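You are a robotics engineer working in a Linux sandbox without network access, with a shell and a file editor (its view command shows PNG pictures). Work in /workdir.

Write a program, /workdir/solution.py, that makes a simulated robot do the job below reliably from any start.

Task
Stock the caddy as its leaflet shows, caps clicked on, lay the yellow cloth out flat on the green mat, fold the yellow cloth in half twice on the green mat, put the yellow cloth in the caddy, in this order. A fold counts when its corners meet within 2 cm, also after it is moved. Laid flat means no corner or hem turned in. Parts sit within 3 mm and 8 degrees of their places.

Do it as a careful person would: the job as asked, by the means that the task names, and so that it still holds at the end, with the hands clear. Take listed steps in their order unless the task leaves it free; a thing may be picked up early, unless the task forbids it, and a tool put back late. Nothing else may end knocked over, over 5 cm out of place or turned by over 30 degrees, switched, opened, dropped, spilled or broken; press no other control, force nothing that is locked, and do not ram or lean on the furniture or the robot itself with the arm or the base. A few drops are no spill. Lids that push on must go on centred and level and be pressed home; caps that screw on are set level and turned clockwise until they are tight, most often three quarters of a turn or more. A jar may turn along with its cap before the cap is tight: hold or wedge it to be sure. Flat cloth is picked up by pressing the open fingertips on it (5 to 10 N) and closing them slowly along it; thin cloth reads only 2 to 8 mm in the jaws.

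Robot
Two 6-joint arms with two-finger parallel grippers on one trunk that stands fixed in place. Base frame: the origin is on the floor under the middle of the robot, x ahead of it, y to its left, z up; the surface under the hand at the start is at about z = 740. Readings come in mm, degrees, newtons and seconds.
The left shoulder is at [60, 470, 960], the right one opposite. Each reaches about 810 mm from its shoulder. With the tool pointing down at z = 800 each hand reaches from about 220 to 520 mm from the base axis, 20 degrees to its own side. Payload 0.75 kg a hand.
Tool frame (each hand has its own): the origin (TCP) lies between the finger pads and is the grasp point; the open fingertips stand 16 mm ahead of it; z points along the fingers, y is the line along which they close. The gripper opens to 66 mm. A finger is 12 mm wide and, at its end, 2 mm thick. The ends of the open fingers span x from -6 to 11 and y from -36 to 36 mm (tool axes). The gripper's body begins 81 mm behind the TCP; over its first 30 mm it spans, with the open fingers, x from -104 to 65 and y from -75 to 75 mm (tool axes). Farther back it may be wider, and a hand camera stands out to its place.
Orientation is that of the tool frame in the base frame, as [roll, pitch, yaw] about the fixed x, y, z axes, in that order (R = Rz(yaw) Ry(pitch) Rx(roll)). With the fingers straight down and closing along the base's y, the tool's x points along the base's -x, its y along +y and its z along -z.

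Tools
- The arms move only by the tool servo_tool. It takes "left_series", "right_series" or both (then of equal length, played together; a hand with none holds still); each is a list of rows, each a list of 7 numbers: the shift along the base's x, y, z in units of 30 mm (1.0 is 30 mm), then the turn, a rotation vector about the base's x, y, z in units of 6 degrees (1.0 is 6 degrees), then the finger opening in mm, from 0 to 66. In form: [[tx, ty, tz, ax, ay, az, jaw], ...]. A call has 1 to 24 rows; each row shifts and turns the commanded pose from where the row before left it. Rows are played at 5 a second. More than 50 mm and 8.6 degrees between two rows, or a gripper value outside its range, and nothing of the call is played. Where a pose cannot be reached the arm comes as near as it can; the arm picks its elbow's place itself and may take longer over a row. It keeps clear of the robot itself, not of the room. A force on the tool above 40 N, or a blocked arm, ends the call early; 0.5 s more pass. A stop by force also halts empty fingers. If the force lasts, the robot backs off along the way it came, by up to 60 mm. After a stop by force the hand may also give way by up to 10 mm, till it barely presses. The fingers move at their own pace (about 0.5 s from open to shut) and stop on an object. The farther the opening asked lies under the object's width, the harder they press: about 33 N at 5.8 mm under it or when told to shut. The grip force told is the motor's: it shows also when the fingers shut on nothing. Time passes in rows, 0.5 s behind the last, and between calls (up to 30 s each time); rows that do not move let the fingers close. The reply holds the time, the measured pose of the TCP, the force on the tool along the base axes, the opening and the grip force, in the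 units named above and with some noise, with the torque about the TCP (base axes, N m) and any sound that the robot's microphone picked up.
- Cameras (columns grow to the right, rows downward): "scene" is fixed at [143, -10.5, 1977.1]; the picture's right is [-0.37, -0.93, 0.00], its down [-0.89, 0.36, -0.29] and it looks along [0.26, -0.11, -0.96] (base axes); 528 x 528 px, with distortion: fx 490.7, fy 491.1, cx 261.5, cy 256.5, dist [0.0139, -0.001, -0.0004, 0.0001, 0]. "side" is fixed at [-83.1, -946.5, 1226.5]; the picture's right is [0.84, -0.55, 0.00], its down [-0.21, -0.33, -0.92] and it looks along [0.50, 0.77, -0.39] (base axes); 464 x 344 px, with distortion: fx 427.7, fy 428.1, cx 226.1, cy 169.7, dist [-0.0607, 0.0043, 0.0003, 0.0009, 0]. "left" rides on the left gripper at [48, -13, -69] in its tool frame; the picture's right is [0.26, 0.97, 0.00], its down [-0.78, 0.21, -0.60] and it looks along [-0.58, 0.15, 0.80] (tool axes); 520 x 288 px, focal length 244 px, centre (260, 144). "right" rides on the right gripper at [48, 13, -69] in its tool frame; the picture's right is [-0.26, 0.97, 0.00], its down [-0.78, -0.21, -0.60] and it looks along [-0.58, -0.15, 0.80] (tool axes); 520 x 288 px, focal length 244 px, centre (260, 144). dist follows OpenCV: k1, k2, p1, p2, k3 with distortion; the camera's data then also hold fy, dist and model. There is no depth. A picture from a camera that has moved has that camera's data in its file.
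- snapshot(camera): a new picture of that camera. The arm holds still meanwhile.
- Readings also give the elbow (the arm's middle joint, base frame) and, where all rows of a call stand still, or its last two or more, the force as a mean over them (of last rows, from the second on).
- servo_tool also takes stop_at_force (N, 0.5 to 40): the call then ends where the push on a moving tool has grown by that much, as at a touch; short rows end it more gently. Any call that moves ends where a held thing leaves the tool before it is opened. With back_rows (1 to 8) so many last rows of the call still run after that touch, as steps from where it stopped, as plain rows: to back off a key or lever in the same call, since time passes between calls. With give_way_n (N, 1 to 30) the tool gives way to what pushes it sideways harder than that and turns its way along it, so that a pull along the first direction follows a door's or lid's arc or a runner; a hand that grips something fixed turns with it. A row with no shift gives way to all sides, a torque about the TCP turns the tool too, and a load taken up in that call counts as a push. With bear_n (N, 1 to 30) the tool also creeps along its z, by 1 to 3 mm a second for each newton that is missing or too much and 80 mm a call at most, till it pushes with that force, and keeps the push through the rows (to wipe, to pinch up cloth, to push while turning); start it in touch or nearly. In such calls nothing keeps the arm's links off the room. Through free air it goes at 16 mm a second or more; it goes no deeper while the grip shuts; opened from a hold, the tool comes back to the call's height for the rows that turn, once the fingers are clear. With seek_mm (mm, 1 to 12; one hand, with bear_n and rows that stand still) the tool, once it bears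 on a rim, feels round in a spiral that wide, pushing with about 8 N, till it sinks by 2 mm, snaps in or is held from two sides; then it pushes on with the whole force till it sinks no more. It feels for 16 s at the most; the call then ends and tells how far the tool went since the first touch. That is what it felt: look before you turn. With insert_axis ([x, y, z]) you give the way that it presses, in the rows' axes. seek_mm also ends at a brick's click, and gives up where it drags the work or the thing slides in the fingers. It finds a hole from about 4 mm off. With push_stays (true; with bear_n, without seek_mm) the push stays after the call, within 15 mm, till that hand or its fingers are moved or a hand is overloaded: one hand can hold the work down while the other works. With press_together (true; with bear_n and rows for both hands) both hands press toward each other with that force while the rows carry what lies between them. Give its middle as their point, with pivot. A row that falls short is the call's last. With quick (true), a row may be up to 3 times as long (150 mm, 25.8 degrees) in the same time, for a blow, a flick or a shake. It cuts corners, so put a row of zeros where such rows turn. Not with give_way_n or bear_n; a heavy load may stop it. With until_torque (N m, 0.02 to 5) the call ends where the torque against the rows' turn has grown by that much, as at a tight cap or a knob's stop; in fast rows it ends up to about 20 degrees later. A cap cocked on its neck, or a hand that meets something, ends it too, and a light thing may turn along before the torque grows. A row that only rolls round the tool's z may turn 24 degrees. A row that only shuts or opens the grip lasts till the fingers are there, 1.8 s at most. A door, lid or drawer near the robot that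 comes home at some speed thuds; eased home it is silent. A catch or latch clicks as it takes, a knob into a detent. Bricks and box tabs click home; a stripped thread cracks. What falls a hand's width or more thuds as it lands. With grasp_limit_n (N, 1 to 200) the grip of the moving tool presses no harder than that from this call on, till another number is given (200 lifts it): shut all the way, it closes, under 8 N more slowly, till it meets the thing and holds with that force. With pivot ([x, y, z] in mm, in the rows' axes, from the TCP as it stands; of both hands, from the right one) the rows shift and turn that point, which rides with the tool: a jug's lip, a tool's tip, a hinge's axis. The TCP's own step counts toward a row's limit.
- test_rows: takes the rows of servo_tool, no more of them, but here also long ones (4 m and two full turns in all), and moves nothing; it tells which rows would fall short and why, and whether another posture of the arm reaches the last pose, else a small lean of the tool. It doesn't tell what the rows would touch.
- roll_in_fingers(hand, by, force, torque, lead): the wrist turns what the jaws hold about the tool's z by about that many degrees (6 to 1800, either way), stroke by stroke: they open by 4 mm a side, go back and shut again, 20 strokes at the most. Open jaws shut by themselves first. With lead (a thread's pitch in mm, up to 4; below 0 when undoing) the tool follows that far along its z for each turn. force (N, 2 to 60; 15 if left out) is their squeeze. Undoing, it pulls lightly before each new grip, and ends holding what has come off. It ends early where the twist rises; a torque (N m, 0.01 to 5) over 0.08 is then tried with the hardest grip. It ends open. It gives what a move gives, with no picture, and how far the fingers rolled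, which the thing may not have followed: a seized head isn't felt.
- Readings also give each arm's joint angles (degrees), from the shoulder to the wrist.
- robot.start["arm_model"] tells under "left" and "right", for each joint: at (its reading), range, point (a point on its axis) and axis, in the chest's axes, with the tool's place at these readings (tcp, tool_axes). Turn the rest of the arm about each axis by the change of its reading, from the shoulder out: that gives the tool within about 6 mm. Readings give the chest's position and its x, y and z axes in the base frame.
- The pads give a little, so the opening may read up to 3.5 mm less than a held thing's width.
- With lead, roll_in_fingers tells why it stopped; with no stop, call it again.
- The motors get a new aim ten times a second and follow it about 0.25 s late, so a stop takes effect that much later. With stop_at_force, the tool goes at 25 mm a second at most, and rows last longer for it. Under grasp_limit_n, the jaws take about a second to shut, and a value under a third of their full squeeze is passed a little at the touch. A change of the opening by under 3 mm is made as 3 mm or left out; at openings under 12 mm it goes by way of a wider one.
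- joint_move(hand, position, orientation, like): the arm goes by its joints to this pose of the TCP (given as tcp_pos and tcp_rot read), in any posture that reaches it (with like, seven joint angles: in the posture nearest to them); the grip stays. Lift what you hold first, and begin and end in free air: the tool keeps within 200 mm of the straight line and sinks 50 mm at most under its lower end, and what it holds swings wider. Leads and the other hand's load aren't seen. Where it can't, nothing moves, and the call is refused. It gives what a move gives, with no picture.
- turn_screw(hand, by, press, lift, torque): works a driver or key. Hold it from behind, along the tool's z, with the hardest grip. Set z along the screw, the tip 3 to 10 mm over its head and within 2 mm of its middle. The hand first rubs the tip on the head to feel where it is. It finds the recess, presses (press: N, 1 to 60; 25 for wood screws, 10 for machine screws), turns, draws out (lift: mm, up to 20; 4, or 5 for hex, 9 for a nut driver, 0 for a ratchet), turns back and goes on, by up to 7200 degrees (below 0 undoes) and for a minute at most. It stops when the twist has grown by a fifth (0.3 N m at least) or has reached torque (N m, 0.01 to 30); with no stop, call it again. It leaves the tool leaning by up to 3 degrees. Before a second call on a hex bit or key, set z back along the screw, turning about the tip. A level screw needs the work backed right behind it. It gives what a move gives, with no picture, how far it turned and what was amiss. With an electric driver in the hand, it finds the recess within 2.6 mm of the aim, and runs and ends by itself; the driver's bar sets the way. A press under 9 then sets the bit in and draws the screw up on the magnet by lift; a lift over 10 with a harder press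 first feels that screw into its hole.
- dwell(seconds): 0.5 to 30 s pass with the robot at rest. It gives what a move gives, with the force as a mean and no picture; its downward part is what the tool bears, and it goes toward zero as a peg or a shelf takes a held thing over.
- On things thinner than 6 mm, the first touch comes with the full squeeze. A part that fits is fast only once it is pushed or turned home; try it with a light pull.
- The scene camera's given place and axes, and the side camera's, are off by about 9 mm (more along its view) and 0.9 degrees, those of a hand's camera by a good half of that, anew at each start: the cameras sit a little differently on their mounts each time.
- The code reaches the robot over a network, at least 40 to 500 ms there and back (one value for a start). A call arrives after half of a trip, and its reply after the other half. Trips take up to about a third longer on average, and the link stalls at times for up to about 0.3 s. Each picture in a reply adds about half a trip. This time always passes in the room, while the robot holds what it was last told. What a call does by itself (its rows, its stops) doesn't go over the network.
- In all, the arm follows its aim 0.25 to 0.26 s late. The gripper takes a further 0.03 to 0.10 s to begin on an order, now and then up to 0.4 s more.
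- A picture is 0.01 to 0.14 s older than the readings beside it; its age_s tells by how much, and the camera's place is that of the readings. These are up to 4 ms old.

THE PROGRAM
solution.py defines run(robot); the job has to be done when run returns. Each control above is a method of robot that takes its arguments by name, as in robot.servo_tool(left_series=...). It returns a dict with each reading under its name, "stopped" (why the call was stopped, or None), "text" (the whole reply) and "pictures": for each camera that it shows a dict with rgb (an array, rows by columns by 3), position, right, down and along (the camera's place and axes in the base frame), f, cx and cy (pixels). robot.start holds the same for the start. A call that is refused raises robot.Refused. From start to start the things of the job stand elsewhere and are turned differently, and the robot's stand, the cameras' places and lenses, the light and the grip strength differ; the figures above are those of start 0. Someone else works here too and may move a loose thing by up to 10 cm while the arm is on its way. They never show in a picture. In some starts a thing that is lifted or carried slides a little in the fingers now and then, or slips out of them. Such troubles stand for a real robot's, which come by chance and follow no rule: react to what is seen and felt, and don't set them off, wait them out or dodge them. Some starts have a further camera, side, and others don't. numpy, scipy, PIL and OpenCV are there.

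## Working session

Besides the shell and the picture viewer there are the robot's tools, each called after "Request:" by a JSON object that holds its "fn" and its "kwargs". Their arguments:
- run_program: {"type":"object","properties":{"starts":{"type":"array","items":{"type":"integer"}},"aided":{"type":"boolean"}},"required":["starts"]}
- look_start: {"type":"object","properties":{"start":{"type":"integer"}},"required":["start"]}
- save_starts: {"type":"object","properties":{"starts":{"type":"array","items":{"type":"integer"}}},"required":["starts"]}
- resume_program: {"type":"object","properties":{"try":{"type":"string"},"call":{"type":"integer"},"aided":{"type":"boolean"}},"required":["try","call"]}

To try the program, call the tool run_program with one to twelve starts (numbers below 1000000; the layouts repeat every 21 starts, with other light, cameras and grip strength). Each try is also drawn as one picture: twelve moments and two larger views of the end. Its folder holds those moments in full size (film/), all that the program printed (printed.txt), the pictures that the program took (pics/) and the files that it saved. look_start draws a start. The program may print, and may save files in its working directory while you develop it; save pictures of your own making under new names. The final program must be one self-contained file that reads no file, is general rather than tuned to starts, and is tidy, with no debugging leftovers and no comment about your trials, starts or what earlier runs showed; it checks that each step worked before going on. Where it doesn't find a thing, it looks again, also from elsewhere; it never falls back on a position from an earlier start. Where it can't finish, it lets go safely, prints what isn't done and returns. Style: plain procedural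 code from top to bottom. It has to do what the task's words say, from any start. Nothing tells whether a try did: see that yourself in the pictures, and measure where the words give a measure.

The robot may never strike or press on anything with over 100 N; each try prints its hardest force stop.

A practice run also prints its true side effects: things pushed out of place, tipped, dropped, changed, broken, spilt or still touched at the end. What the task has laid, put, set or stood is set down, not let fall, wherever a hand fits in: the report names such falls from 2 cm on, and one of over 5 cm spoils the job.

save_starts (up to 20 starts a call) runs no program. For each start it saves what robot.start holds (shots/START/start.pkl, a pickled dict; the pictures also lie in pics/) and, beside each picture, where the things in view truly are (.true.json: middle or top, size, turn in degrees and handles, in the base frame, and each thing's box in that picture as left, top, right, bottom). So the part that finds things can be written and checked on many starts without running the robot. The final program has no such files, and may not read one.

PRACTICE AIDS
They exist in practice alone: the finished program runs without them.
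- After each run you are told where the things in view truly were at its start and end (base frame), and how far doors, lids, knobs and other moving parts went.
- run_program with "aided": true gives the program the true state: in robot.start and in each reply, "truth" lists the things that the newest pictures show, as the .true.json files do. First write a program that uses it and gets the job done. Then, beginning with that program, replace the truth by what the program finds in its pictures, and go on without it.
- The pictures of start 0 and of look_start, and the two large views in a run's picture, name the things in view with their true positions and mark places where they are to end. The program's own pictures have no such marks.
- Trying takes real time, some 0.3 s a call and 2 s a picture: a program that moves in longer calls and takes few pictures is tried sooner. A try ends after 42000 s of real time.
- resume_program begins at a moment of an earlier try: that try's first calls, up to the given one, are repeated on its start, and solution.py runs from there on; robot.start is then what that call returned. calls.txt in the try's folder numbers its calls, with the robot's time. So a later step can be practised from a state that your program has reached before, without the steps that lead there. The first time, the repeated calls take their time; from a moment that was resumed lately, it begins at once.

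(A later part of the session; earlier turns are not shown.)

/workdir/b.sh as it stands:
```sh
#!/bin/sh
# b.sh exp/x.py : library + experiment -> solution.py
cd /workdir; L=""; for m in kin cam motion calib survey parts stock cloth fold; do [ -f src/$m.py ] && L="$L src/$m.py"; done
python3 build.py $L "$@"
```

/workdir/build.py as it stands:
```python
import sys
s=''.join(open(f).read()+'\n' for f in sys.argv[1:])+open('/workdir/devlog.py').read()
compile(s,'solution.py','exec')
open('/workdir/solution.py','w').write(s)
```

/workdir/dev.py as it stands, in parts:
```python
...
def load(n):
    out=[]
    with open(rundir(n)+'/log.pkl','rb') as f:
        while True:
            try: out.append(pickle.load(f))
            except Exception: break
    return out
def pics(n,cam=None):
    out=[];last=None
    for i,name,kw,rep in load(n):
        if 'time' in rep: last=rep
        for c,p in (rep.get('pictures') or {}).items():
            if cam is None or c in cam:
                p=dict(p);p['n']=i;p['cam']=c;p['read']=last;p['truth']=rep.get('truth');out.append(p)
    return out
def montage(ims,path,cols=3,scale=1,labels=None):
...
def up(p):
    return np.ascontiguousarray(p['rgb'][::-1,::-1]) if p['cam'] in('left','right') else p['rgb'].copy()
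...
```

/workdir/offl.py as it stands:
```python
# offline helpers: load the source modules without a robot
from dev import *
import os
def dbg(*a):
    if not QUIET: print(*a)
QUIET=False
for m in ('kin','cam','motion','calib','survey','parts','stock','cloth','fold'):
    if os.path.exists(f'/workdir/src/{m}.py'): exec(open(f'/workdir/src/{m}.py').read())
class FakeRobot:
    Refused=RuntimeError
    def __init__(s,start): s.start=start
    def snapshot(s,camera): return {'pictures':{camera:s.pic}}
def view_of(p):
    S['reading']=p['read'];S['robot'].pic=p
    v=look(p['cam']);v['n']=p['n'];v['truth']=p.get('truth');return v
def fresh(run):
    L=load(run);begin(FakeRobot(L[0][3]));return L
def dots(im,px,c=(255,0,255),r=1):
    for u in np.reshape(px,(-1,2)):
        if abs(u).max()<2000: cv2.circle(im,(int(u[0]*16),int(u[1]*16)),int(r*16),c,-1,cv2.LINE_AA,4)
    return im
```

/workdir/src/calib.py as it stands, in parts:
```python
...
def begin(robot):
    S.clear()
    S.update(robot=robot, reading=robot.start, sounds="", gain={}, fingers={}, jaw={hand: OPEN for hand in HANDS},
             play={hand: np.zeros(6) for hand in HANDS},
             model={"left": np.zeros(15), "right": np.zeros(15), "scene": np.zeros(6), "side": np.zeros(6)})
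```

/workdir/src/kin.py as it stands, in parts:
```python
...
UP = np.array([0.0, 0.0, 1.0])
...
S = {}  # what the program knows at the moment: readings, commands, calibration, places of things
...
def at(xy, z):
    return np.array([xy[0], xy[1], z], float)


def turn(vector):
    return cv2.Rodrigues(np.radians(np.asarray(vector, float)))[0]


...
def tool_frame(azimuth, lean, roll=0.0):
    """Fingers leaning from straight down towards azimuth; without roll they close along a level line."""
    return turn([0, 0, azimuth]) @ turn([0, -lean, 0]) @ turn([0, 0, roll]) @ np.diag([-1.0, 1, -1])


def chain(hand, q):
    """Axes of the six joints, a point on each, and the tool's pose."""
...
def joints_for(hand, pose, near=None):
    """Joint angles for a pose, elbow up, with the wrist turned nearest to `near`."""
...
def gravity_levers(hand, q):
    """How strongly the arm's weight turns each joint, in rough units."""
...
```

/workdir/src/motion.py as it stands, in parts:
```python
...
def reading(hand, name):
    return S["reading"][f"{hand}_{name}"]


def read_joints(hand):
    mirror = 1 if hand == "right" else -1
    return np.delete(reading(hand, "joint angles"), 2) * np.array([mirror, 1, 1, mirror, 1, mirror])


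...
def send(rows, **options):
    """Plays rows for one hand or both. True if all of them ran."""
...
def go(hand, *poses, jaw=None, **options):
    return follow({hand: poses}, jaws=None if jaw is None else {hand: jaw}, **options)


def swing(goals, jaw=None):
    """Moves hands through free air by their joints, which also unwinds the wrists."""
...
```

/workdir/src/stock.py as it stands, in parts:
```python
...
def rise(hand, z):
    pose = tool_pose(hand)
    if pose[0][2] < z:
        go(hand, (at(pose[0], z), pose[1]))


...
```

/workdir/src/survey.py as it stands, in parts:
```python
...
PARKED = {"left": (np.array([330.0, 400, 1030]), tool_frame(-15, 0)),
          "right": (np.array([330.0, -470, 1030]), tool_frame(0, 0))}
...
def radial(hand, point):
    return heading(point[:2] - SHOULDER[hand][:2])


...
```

```bash
cd /workdir; python3 - <<'E'
from dev import *
P=[p for p in pics('runs/008_start14',['right']) if p['n'] in (225,230,237,242,250,253)]
Q=[p for p in pics('runs/008_start19',['right']) if p['n'] in (126,134,139)]
print([p['n'] for p in pics('runs/008_start14',['right'])][-8:])
montage([up(p) for p in P+Q],'v/a.jpg',3,1,[p['n'] for p in P+Q])
for n,name,kw,rep in load('runs/008_start14')[243:252]:
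    if name=='servo_tool': print(n,{k:v for k,v in kw.items() if 'series' not in k},np.array(kw['right_series']).sum(0)[:3]*30,rep['right_tcp_pos'],rep['right_tcp_rot'],rep['right_contact_force'],rep['right_gripper_width'])
E
```

```text
[213, 217, 225, 230, 237, 242, 250, 253]
243 {} [ 1.92 -0.7  -7.13] [599.5, -186.3, 876.9] [179.3, 20.2, -152.1] [1.5, 0.5, 3.8] 20.6
244 {'bear_n': 5, 'insert_axis': [0, 0, -1]} [0. 0. 0.] [601.9, -186.1, 872.0] [179.4, 21.1, -152.1] [-4.5, -2.3, 8.3] 20.6
245 {'bear_n': 10, 'seek_mm': 6, 'insert_axis': [0, 0, -1]} [0. 0. 0.] [604.3, -186.8, 853.4] [179.0, 21.8, -152.6] [-3.2, -1.7, 0.9] 20.6
246 {'bear_n': 16, 'insert_axis': [0, 0, -1]} [0. 0. 0.] [611.0, -183.4, 853.4] [178.9, 24.4, -152.7] [2.1, 0.4, 17.0] 20.6
247 {'bear_n': 24, 'insert_axis': [0, 0, -1]} [0. 0. 0.] [614.3, -183.1, 851.9] [178.9, 25.6, -152.9] [-1.7, -1.0, 25.6] 20.6
248 {} [0. 0. 0.] [607.6, -185.4, 825.1] [179.1, 23.0, -152.6] [-7.2, -3.9, 5.6] 31.0
249 {} [ 2.61  0.26 49.04] [602.7, -188.3, 844.8] [179.3, 20.8, -152.4] [2.5, 0.5, -7.7] 31.0
251 {} [-0.58 -0.58 46.98] [604.3, -187.3, 891.4] [179.3, 20.9, -152.3] [1.4, 1.5, -5.9] 31.0
```

View /workdir/v/a.jpg

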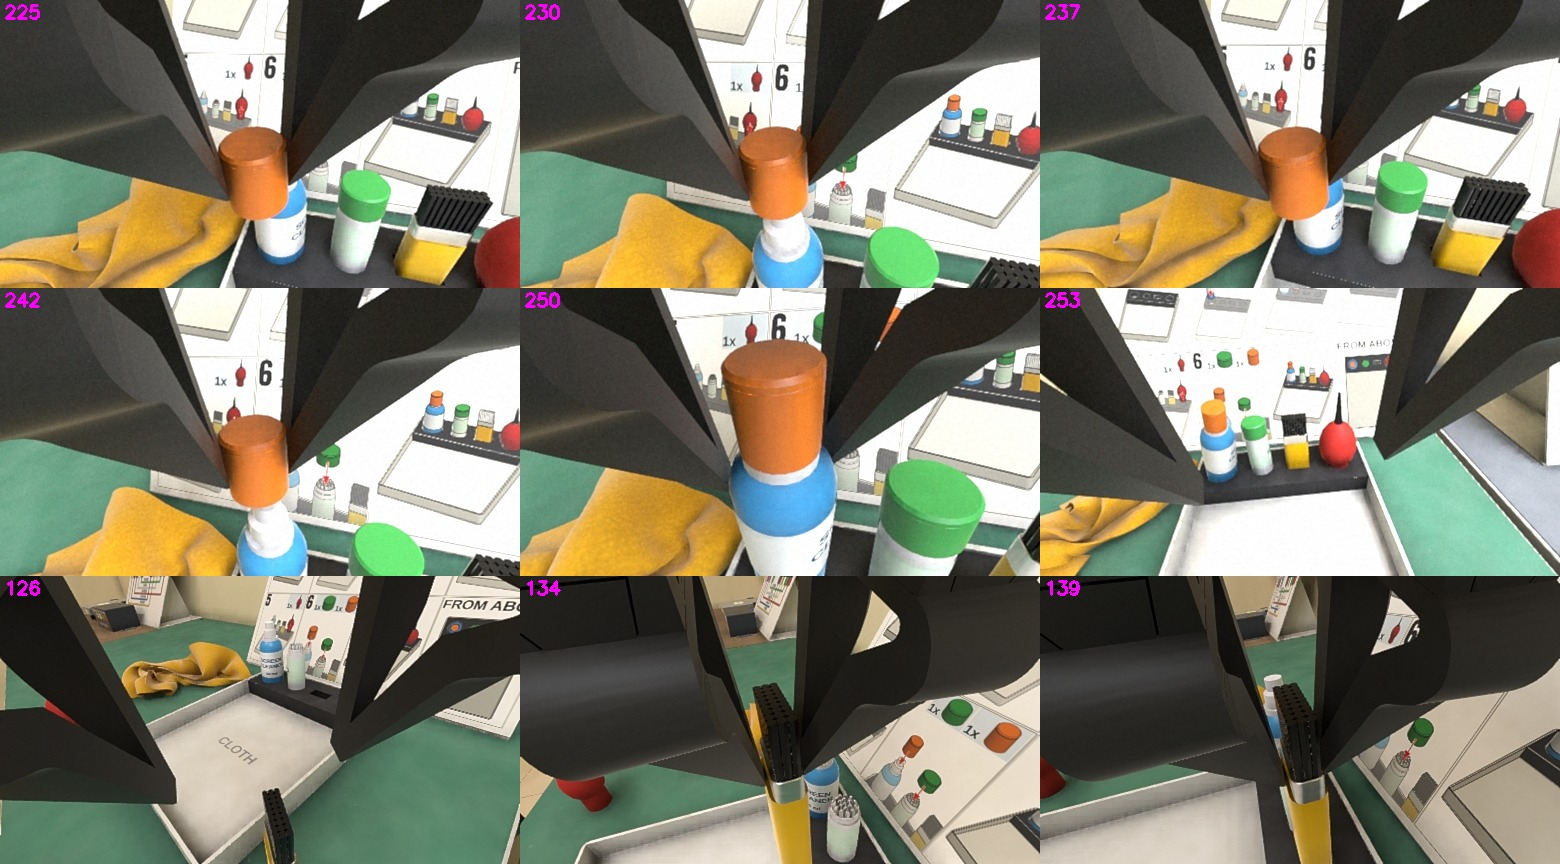

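```bash
cd /workdir; cat > t13.py <<'E'
from offl import *
for r in ('008_start14','008_start19','008_start5','008_start13'):
    L=fresh('runs/'+r);s=L[0][3]
    for hand in ('right','left'):
        p=np.array(s[hand+'_tcp_pos']);R=Rotation.from_euler('xyz',s[hand+'_tcp_rot'],degrees=True).as_matrix()
        D=[];T=[];G=[]
        for n,name,kw,rep in L[1:]:
            if name=='joint_move' or 'bear_n' in kw or rep.get('stopped') or any('out of reach' in k for k in rep if name=='servo_tool'):break
            if name!='servo_tool' or hand+'_series' not in kw: continue
            for row in kw[hand+'_series']:
                p=p+30*np.array(row[:3]);R=turn(6*np.array(row[3:6]))@R
            S['reading']=rep;q=read_joints(hand);ax,pt,(tp,tR)=chain(hand,q)
            qc=joints_for(hand,(p-(np.array(rep[hand+'_tcp_pos'])-tp),R),q)
            F=np.array(rep[hand+'_contact_force']);M=np.array(rep[hand+'_ft_torque'])
            tau=(np.cross(tp-pt,F)/1000*ax).sum(1)+ax@M
            D.append(q-qc);T.append(tau);G.append(gravity_levers(hand,q))
        D=np.array(D);T=np.array(T);G=np.array(G)
        if len(D)<5: continue
        o=[]
        for j in range(6):
            A=np.c_[T[:,j],np.ones(len(D)),G[:,j]];x=np.linalg.lstsq(A,D[:,j],rcond=None)[0]
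            o.append('%.2f(%.2f,%.2f|t%.2f)'%(x[0],x[2],np.std(A@x-D[:,j]),np.percentile(abs(T[:,j]),80)))
        print(r[4:],hand,len(D),*o)
E
python3 t13.py
```

```text
start14 right 26 0.20(0.00,0.22|t0.35) 0.31(-0.38,0.68|t1.61) 0.09(10.68,0.59|t3.58) 0.89(-20.09,0.49|t0.18) -0.06(-10.60,0.32|t2.45) 2.65(0.00,0.51|t0.08)
start14 left 7 -0.15(0.00,0.28|t0.44) -0.52(0.25,0.50|t1.57) 0.13(14.75,0.63|t3.86) 2.51(-27.78,0.38|t0.21) -0.14(1.45,0.63|t3.00) -2.88(0.00,0.90|t0.05)
start19 right 26 0.57(0.00,0.35|t0.33) 0.36(-0.65,0.63|t1.29) 0.22(-1.81,0.68|t2.88) 0.15(-51.15,0.42|t0.18) -0.26(-9.51,0.44|t1.66) 4.62(0.00,0.43|t0.04)
start19 left 7 -0.39(0.00,0.24|t0.47) -0.04(-0.90,0.94|t2.09) 0.24(4.43,1.11|t4.54) 1.52(-7.48,0.30|t0.27) -0.10(4.92,0.94|t3.71) 21.00(0.00,0.64|t0.03)
start5 right 26 0.18(0.00,0.26|t0.41) 0.20(-0.50,0.60|t2.27) 0.10(9.59,0.68|t4.00) 1.06(-37.93,0.36|t0.22) -0.12(-4.87,0.54|t2.76) 5.58(0.00,0.53|t0.05)
start5 left 7 -0.67(0.00,0.31|t0.26) -0.01(-0.49,0.67|t2.07) 0.24(-1.62,0.83|t4.44) 1.80(18.49,0.61|t0.19) -0.26(13.35,0.70|t3.28) -5.53(0.00,0.90|t0.04)
start13 right 24 0.04(0.00,0.18|t0.52) 0.29(-0.37,0.49|t2.23) 0.12(13.25,0.64|t2.88) -0.02(-3.08,0.43|t0.19) -0.08(-17.36,0.54|t2.06) -3.31(0.00,0.38|t0.06)
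start13 left 7 -0.34(0.00,0.12|t0.38) -1.20(3.06,0.35|t1.85) 0.00(35.86,0.60|t4.16) 1.24(-6.21,0.48|t0.26) -0.09(-3.55,0.64|t3.32) -4.36(0.00,0.80|t0.06)
```

```bash
cd /workdir; cat > exp/e7.py <<'E'
def run(robot):
    begin(robot)
    swing(PARKED, 0)
    for xy,lean in (((450,250),0),((560,200),20),((640,150),35)):
        R=tool_frame(radial('left',np.array(xy)),lean)
        swing({'left':(at(xy,800),R)}); go('left',(at(xy,772),R))
        for k in range(9):
            send({'left':np.array([[0,0,-6/30,0,0,0,0],[0,0,0,0,0,0,0]])})
            if reading('left','contact_force')[2]>28: break
        for k in range(k+1): send({'left':np.array([[0,0,6/30,0,0,0,0],[0,0,0,0,0,0,0]])})
        rise('left',830)
E
./b.sh exp/e7.py
```

```text
(no output)
```

Request:
{"fn": "run_program", "kwargs": {"starts": [19,18]}}

```text
start 19: the program ran to its end; ended at 58 s after 48 calls; force stops 1, the hardest at 40 N; side effects: none; picture: runs/009_start19/film.png
truly, at the start (base frame, mm): blue spray bottle middle [319.0, -260.0, 793.0], turned -83.0 degrees; swab tube middle [308.0, -487.0, 781.0], turned 82.0 degrees; yellow dusting brush middle [403.0, -448.0, 785.0], turned -121.0 degrees; red air puffer middle [345.0, -132.0, 796.0], turned -47.0 degrees; orange spray cap middle [369.0, -31.0, 752.0], turned 73.0 degrees; green swab lid middle [285.0, -395.0, 748.0], turned 175.0 degrees; yellow cloth middle [522.0, -70.0, 758.0], its own corners [[470.0, -35.0, 741.0], [451.0, -103.0, 776.0], [628.0, -155.0, 741.0], [537.0, -12.0, 767.0]], 23% lying open; green mat top [574.0, -35.0, 740.0], turned -90.0 degrees; caddy top [471.0, -310.0, 744.0], turned -90.0 degrees; white cleaning caddy middle [500.0, -310.0, 754.0], turned -90.0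 degrees
truly, at the end (base frame, mm): blue spray bottle middle [319.0, -260.0, 793.0], turned -83.0 degrees; swab tube middle [308.0, -487.0, 781.0], turned 82.0 degrees; yellow dusting brush middle [403.0, -448.0, 785.0], turned -121.0 degrees; red air puffer middle [345.0, -132.0, 796.0], turned -47.0 degrees; orange spray cap middle [369.0, -31.0, 752.0], turned 73.0 degrees; green swab lid middle [285.0, -395.0, 748.0], turned 175.0 degrees; yellow cloth middle [522.0, -70.0, 758.0], its own corners [[470.0, -35.0, 741.0], [451.0, -103.0, 776.0], [628.0, -155.0, 741.0], [537.0, -12.0, 767.0]], 23% lying open; green mat top [574.0, -35.0, 740.0], turned -90.0 degrees; caddy top [471.0, -310.0, 744.0], turned -90.0 degrees; brass thumb nut middle [357.0, -620.0, 750.0], turned -90.0 degrees; burnt processor middle [262.0, -633.0, 755.0], turned -90.0 degrees; pink chip rest middle [262.0, -633.0, 746.0], turned -90.0 degrees; brass thumb nut middle [357.0, -676.0, 750.0], turned -90.0 degrees; finned aluminium block middle [447.0, -648.0, 757.0], turned -86.0 degrees; white cleaning caddy middle [500.0, -310.0, 754.0], turned -90.0 degrees

start 18: the program ran to its end; ended at 83 s after 56 calls; force stops 3, the hardest at 41 N; side effects: none; picture: runs/009_start18/film.png
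truly, at the start (base frame, mm): blue spray bottle middle [466.0, -27.0, 793.0], turned 22.0 degrees; swab tube middle [385.0, -476.0, 781.0], turned -22.0 degrees; yellow dusting brush middle [287.0, -259.0, 785.0], turned -76.0 degrees; red air puffer middle [412.0, -110.0, 796.0], turned 126.0 degrees; orange spray cap middle [299.0, -171.0, 752.0], turned -25.0 degrees; green swab lid middle [335.0, -219.0, 748.0], turned 173.0 degrees; yellow cloth middle [546.0, -69.0, 759.0], its own corners [[502.0, -43.0, 741.0], [471.0, -113.0, 748.0], [657.0, -108.0, 741.0], [576.0, 3.0, 759.0]], 24% lying open; caddy top [471.0, -310.0, 744.0], turned -90.0 degrees; white cleaning caddy middle [500.0, -310.0, 754.0], turned -90.0 degrees
truly, at the end (base frame, mm): blue spray bottle middle [466.0, -27.0, 793.0], turned 22.0 degrees; swab tube middle [385.0, -476.0, 781.0], turned -22.0 degrees; yellow dusting brush middle [287.0, -259.0, 785.0], turned -76.0 degrees; red air puffer middle [412.0, -110.0, 796.0], turned 126.0 degrees; orange spray cap middle [299.0, -171.0, 752.0], turned -25.0 degrees; green swab lid middle [335.0, -219.0, 748.0], turned 173.0 degrees; yellow cloth middle [546.0, -69.0, 759.0], its own corners [[502.0, -43.0, 741.0], [471.0, -113.0, 748.0], [657.0, -108.0, 741.0], [576.0, 3.0, 759.0]], 24% lying open; caddy top [471.0, -310.0, 744.0], turned -90.0 degrees; brass thumb nut middle [357.0, -620.0, 750.0], turned -90.0 degrees; burnt processor middle [262.0, -633.0, 755.0], turned -90.0 degrees; pink chip rest middle [262.0, -633.0, 746.0], turned -90.0 degrees; brass thumb nut middle [357.0, -676.0, 750.0], turned -90.0 degrees; finned aluminium block middle [447.0, -648.0, 757.0], turned -86.0 degrees; white cleaning caddy middle [500.0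, -310.0, 754.0], turned -90.0 degrees; caddy leaflet middle [781.0, -257.0, 873.0], turned -89.0 degrees
```

```bash
cd /workdir
cat > t14.py <<'E'
from offl import *
hand='left'
for r in ('009_start19','009_start18'):
    L=fresh('runs/'+r);s=L[0][3]
    p=np.array(s[hand+'_tcp_pos']);R=Rotation.from_euler('xyz',s[hand+'_tcp_rot'],degrees=True).as_matrix()
    for n,name,kw,rep in L[1:]:
        if name!='servo_tool' or hand+'_series' not in kw: print(n,name);continue
        for row in kw[hand+'_series']:
            p=p+30*np.array(row[:3]);R=turn(6*np.array(row[3:6]))@R
        S['reading']=rep;q=read_joints(hand);ax,pt,(tp,tR)=chain(hand,q)
        if rep['stopped']:
            p=np.array(rep[hand+'_tcp_pos']);R=tR;print('stop',rep['stopped'][:150])
        qc=joints_for(hand,(p-(np.array(rep[hand+'_tcp_pos'])-tp),R),q)
        F=np.array(rep[hand+'_contact_force']);M=np.array(rep[hand+'_ft_torque'])
        lev=(np.cross(tp-pt,UP)/1000*ax).sum(1)
        if r[-1]=='9': print(n,np.round(rep[hand+'_tcp_pos']-p,1),round(rep[hand+'_tcp_pos'][2],1),F.round(0),M.round(1),(q-qc)[[1,2,4]].round(1),lev[[1,2,4]].round(2))
E
python3 t14.py | cut -c1-170
```

```text
1 [ 2.   0.2 -0.9] 1028.9 [ 9. -2.  4.] [ 0.1  0.3 -0. ] [ 0.9 -0.7  0.6] [-0.28 -0.3   0.  ]
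2 [-5.5  5.6  1.5] 800.6 [-8.  5.  3.] [ 0.2  0.2 -0. ] [-0.8  1.2  0.6] [-0.44 -0.24  0.  ]
3 [-7.   4.6  2.7] 773.0 [-8.  6.  3.] [ 0.2  0.2 -0.1] [-1.   1.3  0.7] [-0.45 -0.23  0.  ]
4 [-5.7  3.6  3.6] 767.9 [-5.  4.  4.] [ 0.2  0.2 -0. ] [-1.   1.2  0.6] [-0.45 -0.22 -0.  ]
5 [-6.3  3.8  3.3] 761.6 [-7.  5.  3.] [ 0.2  0.2 -0.1] [-1.   1.3  0.6] [-0.45 -0.22 -0.  ]
6 [-6.2  3.8  3.5] 755.8 [-10.   6.   8.] [ 0.1  0.  -0.1] [-1.   1.2  0.8] [-0.45 -0.22  0.  ]
7 [-6.   3.8  9.3] 755.6 [-14.   8.  21.] [ 0.1  0.1 -0. ] [-1.8  1.3  1.4] [-0.45 -0.22 -0.  ]
8 [-5.8  3.8 15.2] 755.5 [-20.  11.  32.] [ 0.3  0.4 -0. ] [-2.6  1.4  1.9] [-0.45 -0.22 -0.  ]
9 [-5.9  3.8  9.2] 755.5 [-19.  10.  23.] [ 0.  -0.1 -0.1] [-1.8  1.2  1.4] [-0.45 -0.22 -0.  ]
10 [-6.1  3.8  3.4] 755.7 [-10.   7.  10.] [-0.  -0.2 -0.1] [-1.   1.1  0.8] [-0.45 -0.22  0.  ]
11 [-6.2  3.7 -2.5] 755.8 [-3.  2.  0.] [-0.1 -0.3 -0.1] [-0.2  1.1  0. ] [-0.45 -0.22  0.  ]
12 [-7.7  4.6 -8.2] 756.1 [ 3. -2. -6.] [-0.1 -0.3 -0. ] [ 0.5  1.1 -0.2] [-0.45 -0.22  0.  ]
13 [ -8.4   5.  -10.1] 760.2 [ 2. -0. -8.] [-0.2 -0.3 -0. ] [ 0.7  1.1 -0.1] [-0.45 -0.22  0.  ]
14 [ -7.9   3.1 -12. ] 837.0 [-0.  0. -7.] [-0.2 -0.2  0. ] [ 0.9  1.1 -0.1] [-0.45 -0.25  0.  ]
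15 [-6.5  4.9 -0.9] 802.4 [-11.   6.   2.] [0.1 0.2 0. ] [-0.8  1.4  0.5] [-0.57 -0.33 -0.07]
16 [-4.6  4.2  0.4] 773.2 [-5.  4.  3.] [0.1 0.3 0. ] [-0.8  1.2  0.2] [-0.57 -0.32 -0.07]
17 [-4.4  4.2  0.2] 767.0 [-6.  3.  4.] [0.1 0.3 0. ] [-0.8  1.3  0.1] [-0.57 -0.31 -0.07]
18 [-5.   4.7 -1.3] 759.5 [-10.   6.   4.] [0.1 0.3 0. ] [-0.6  1.2  0.3] [-0.57 -0.31 -0.07]
19 [-4.6  4.1  3.5] 758.3 [-9.  5. 12.] [0.2 0.5 0. ] [-1.2  1.4  0.4] [-0.57 -0.31 -0.07]
20 [-4.4  4.1  9.3] 758.1 [-17.   9.  20.] [0.2 0.5 0. ] [-1.8  1.4  1. ] [-0.57 -0.31 -0.07]
21 [-3.5  3.9 15.1] 757.9 [-15.   8.  28.] [0.4 0.8 0. ] [-2.5  1.4  1.4] [-0.57 -0.31 -0.07]
22 [-3.5  3.9  9.3] 758.1 [-12.   7.  21.] [0.1 0.3 0. ] [-1.8  1.3  0.8] [-0.57 -0.31 -0.07]
23 [-3.7  3.8  3.4] 758.2 [-6.  4. 13.] [-0.   0.1  0. ] [-1.1  1.3  0.2] [-0.57 -0.31 -0.07]
24 [-3.9  3.8 -2.4] 758.4 [-2.  1.  2.] [-0.1 -0.2  0. ] [-0.4  1.3 -0.5] [-0.57 -0.31 -0.07]
25 [-4.7  4.2 -8.3] 758.5 [ 4. -3. -4.] [-0.1 -0.3  0. ] [ 0.2  1.2 -0.8] [-0.57 -0.31 -0.07]
26 [ -7.3   5.5 -14.3] 758.5 [ 6. -4. -7.] [-0.2 -0.3 -0. ] [ 0.8  1.2 -0.4] [-0.57 -0.31 -0.07]
27 [ -7.8   5.5 -17.9] 836.8 [-0.  0. -6.] [-0.  -0.3 -0. ] [ 0.9  1.5 -0.2] [-0.57 -0.34 -0.07]
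28 [-7.4  5.5 -6.6] 800.9 [-14.   8.   3.] [0.2 0.2 0. ] [-0.8  2.3 -0.1] [-0.66 -0.39 -0.12]
29 [-7.1  4.2 -4.9] 773.7 [-15.   8.   4.] [ 0.1  0.1 -0. ] [-0.7  1.9  0.3] [-0.66 -0.38 -0.11]
30 [-7.   4.1 -4.9] 767.7 [-14.   6.   5.] [ 0.2  0.3 -0.1] [-0.7  1.8  0.3] [-0.66 -0.38 -0.11]
31 [-6.1  3.9 -4.3] 762.3 [-13.   8.   6.] [0.1 0.2 0. ] [-0.5  1.3  0.7] [-0.66 -0.38 -0.11]
32 [-4.9  3.2 -1.2] 759.4 [-6.  4.  5.] [0.  0.3 0. ] [-0.8  1.5  0.2] [-0.67 -0.38 -0.12]
33 [-4.   2.7  3.9] 758.5 [-17.  10.  12.] [ 0.2  0.4 -0. ] [-1.3  1.7  0.2] [-0.67 -0.38 -0.12]
34 [-2.9  2.4 10. ] 758.6 [-18.  10.  16.] [ 0.3  0.5 -0. ] [-2.   1.9  0.2] [-0.67 -0.38 -0.12]
35 [-2.   1.5 15.7] 758.3 [-26.  15.  24.] [0.2 0.6 0. ] [-2.5  2.   0.4] [-0.67 -0.38 -0.12]
stop stopped in row 2 (left hand): the force on the tool passed its limit at 40 N (the readings are from after the stop); the commanded pose is now the mea
36 [0. 0. 0.] 758.8 [-2.  0.  2.] [-0.1 -0.3 -0.1] [0. 0. 0.] [-0.67 -0.38 -0.12]
37 [0.2 0.4 6.1] 758.9 [-13.   8.   5.] [0. 0. 0.] [-0.7  0.1  0.7] [-0.67 -0.38 -0.12]
38 [ 0.8 -0.1 11.9] 758.7 [-17.  10.  12.] [0.1 0.4 0. ] [-1.4  0.5  0.6] [-0.67 -0.38 -0.12]
39 [ 0.9 -0.2  5.9] 758.7 [-3.  1.  5.] [-0.1 -0.1  0.1] [-0.6  0.2  0.2] [-0.67 -0.38 -0.12]
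40 [ 0.7 -0.2  0.1] 758.9 [-1.  1.  0.] [-0.2 -0.3  0. ] [ 0.   0.  -0.4] [-0.67 -0.38 -0.12]
41 [-0.3  0.5 -5.9] 758.9 [10. -5. -4.] [-0.1 -0.4  0. ] [ 0.7 -0.3 -0.1] [-0.67 -0.38 -0.12]
42 [ -1.7   1.4 -11.8] 759.0 [ 16. -10.  -9.] [-0.2 -0.3 -0. ] [ 1.2 -0.4  0.1] [-0.67 -0.38 -0.12]
43 [ -2.3   1.3 -13.4] 763.4 [ 18. -11.  -7.] [-0.1 -0.1 -0. ] [ 1.4 -0.5  0.2] [-0.67 -0.38 -0.12]
44 [ -2.9   1.8 -16.1] 766.7 [ 9. -5. -8.] [-0.1 -0.3 -0. ] [ 1.6 -0.5  0.3] [-0.67 -0.38 -0.12]
45 [ -2.4   1.6 -14.9] 773.9 [11. -5. -7.] [-0.1 -0.3 -0. ] [ 1.5 -0.5  0.3] [-0.67 -0.38 -0.12]
46 [ -2.2   1.  -13.9] 780.9 [11. -7. -8.] [-0.1 -0.2  0. ] [ 1.4 -0.4  0.1] [-0.67 -0.39 -0.12]
47 [ -2.6   1.7 -16.7] 784.1 [ 8. -4. -8.] [-0.2 -0.2  0. ] [ 1.7 -0.6  0.4] [-0.67 -0.39 -0.12]
48 [ -1.3   0.4 -19.7] 836.6 [ 0. -0. -6.] [-0.1 -0.3 -0. ] [ 2.1 -0.8  0.3] [-0.67 -0.4  -0.12]
stop stopped in row 2 (left hand): the force on the tool passed its limit at 41 N (the readings are from after the stop); the commanded pose is now the mea
stop stopped in row 2 (left hand): the force on the tool passed its limit at 40 N (the readings are from after the stop); the commanded pose is now the mea
stop stopped in row 2 (left hand): the force on the tool passed its limit at 40 N (the readings are from after the stop); the commanded pose is now the mea
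```

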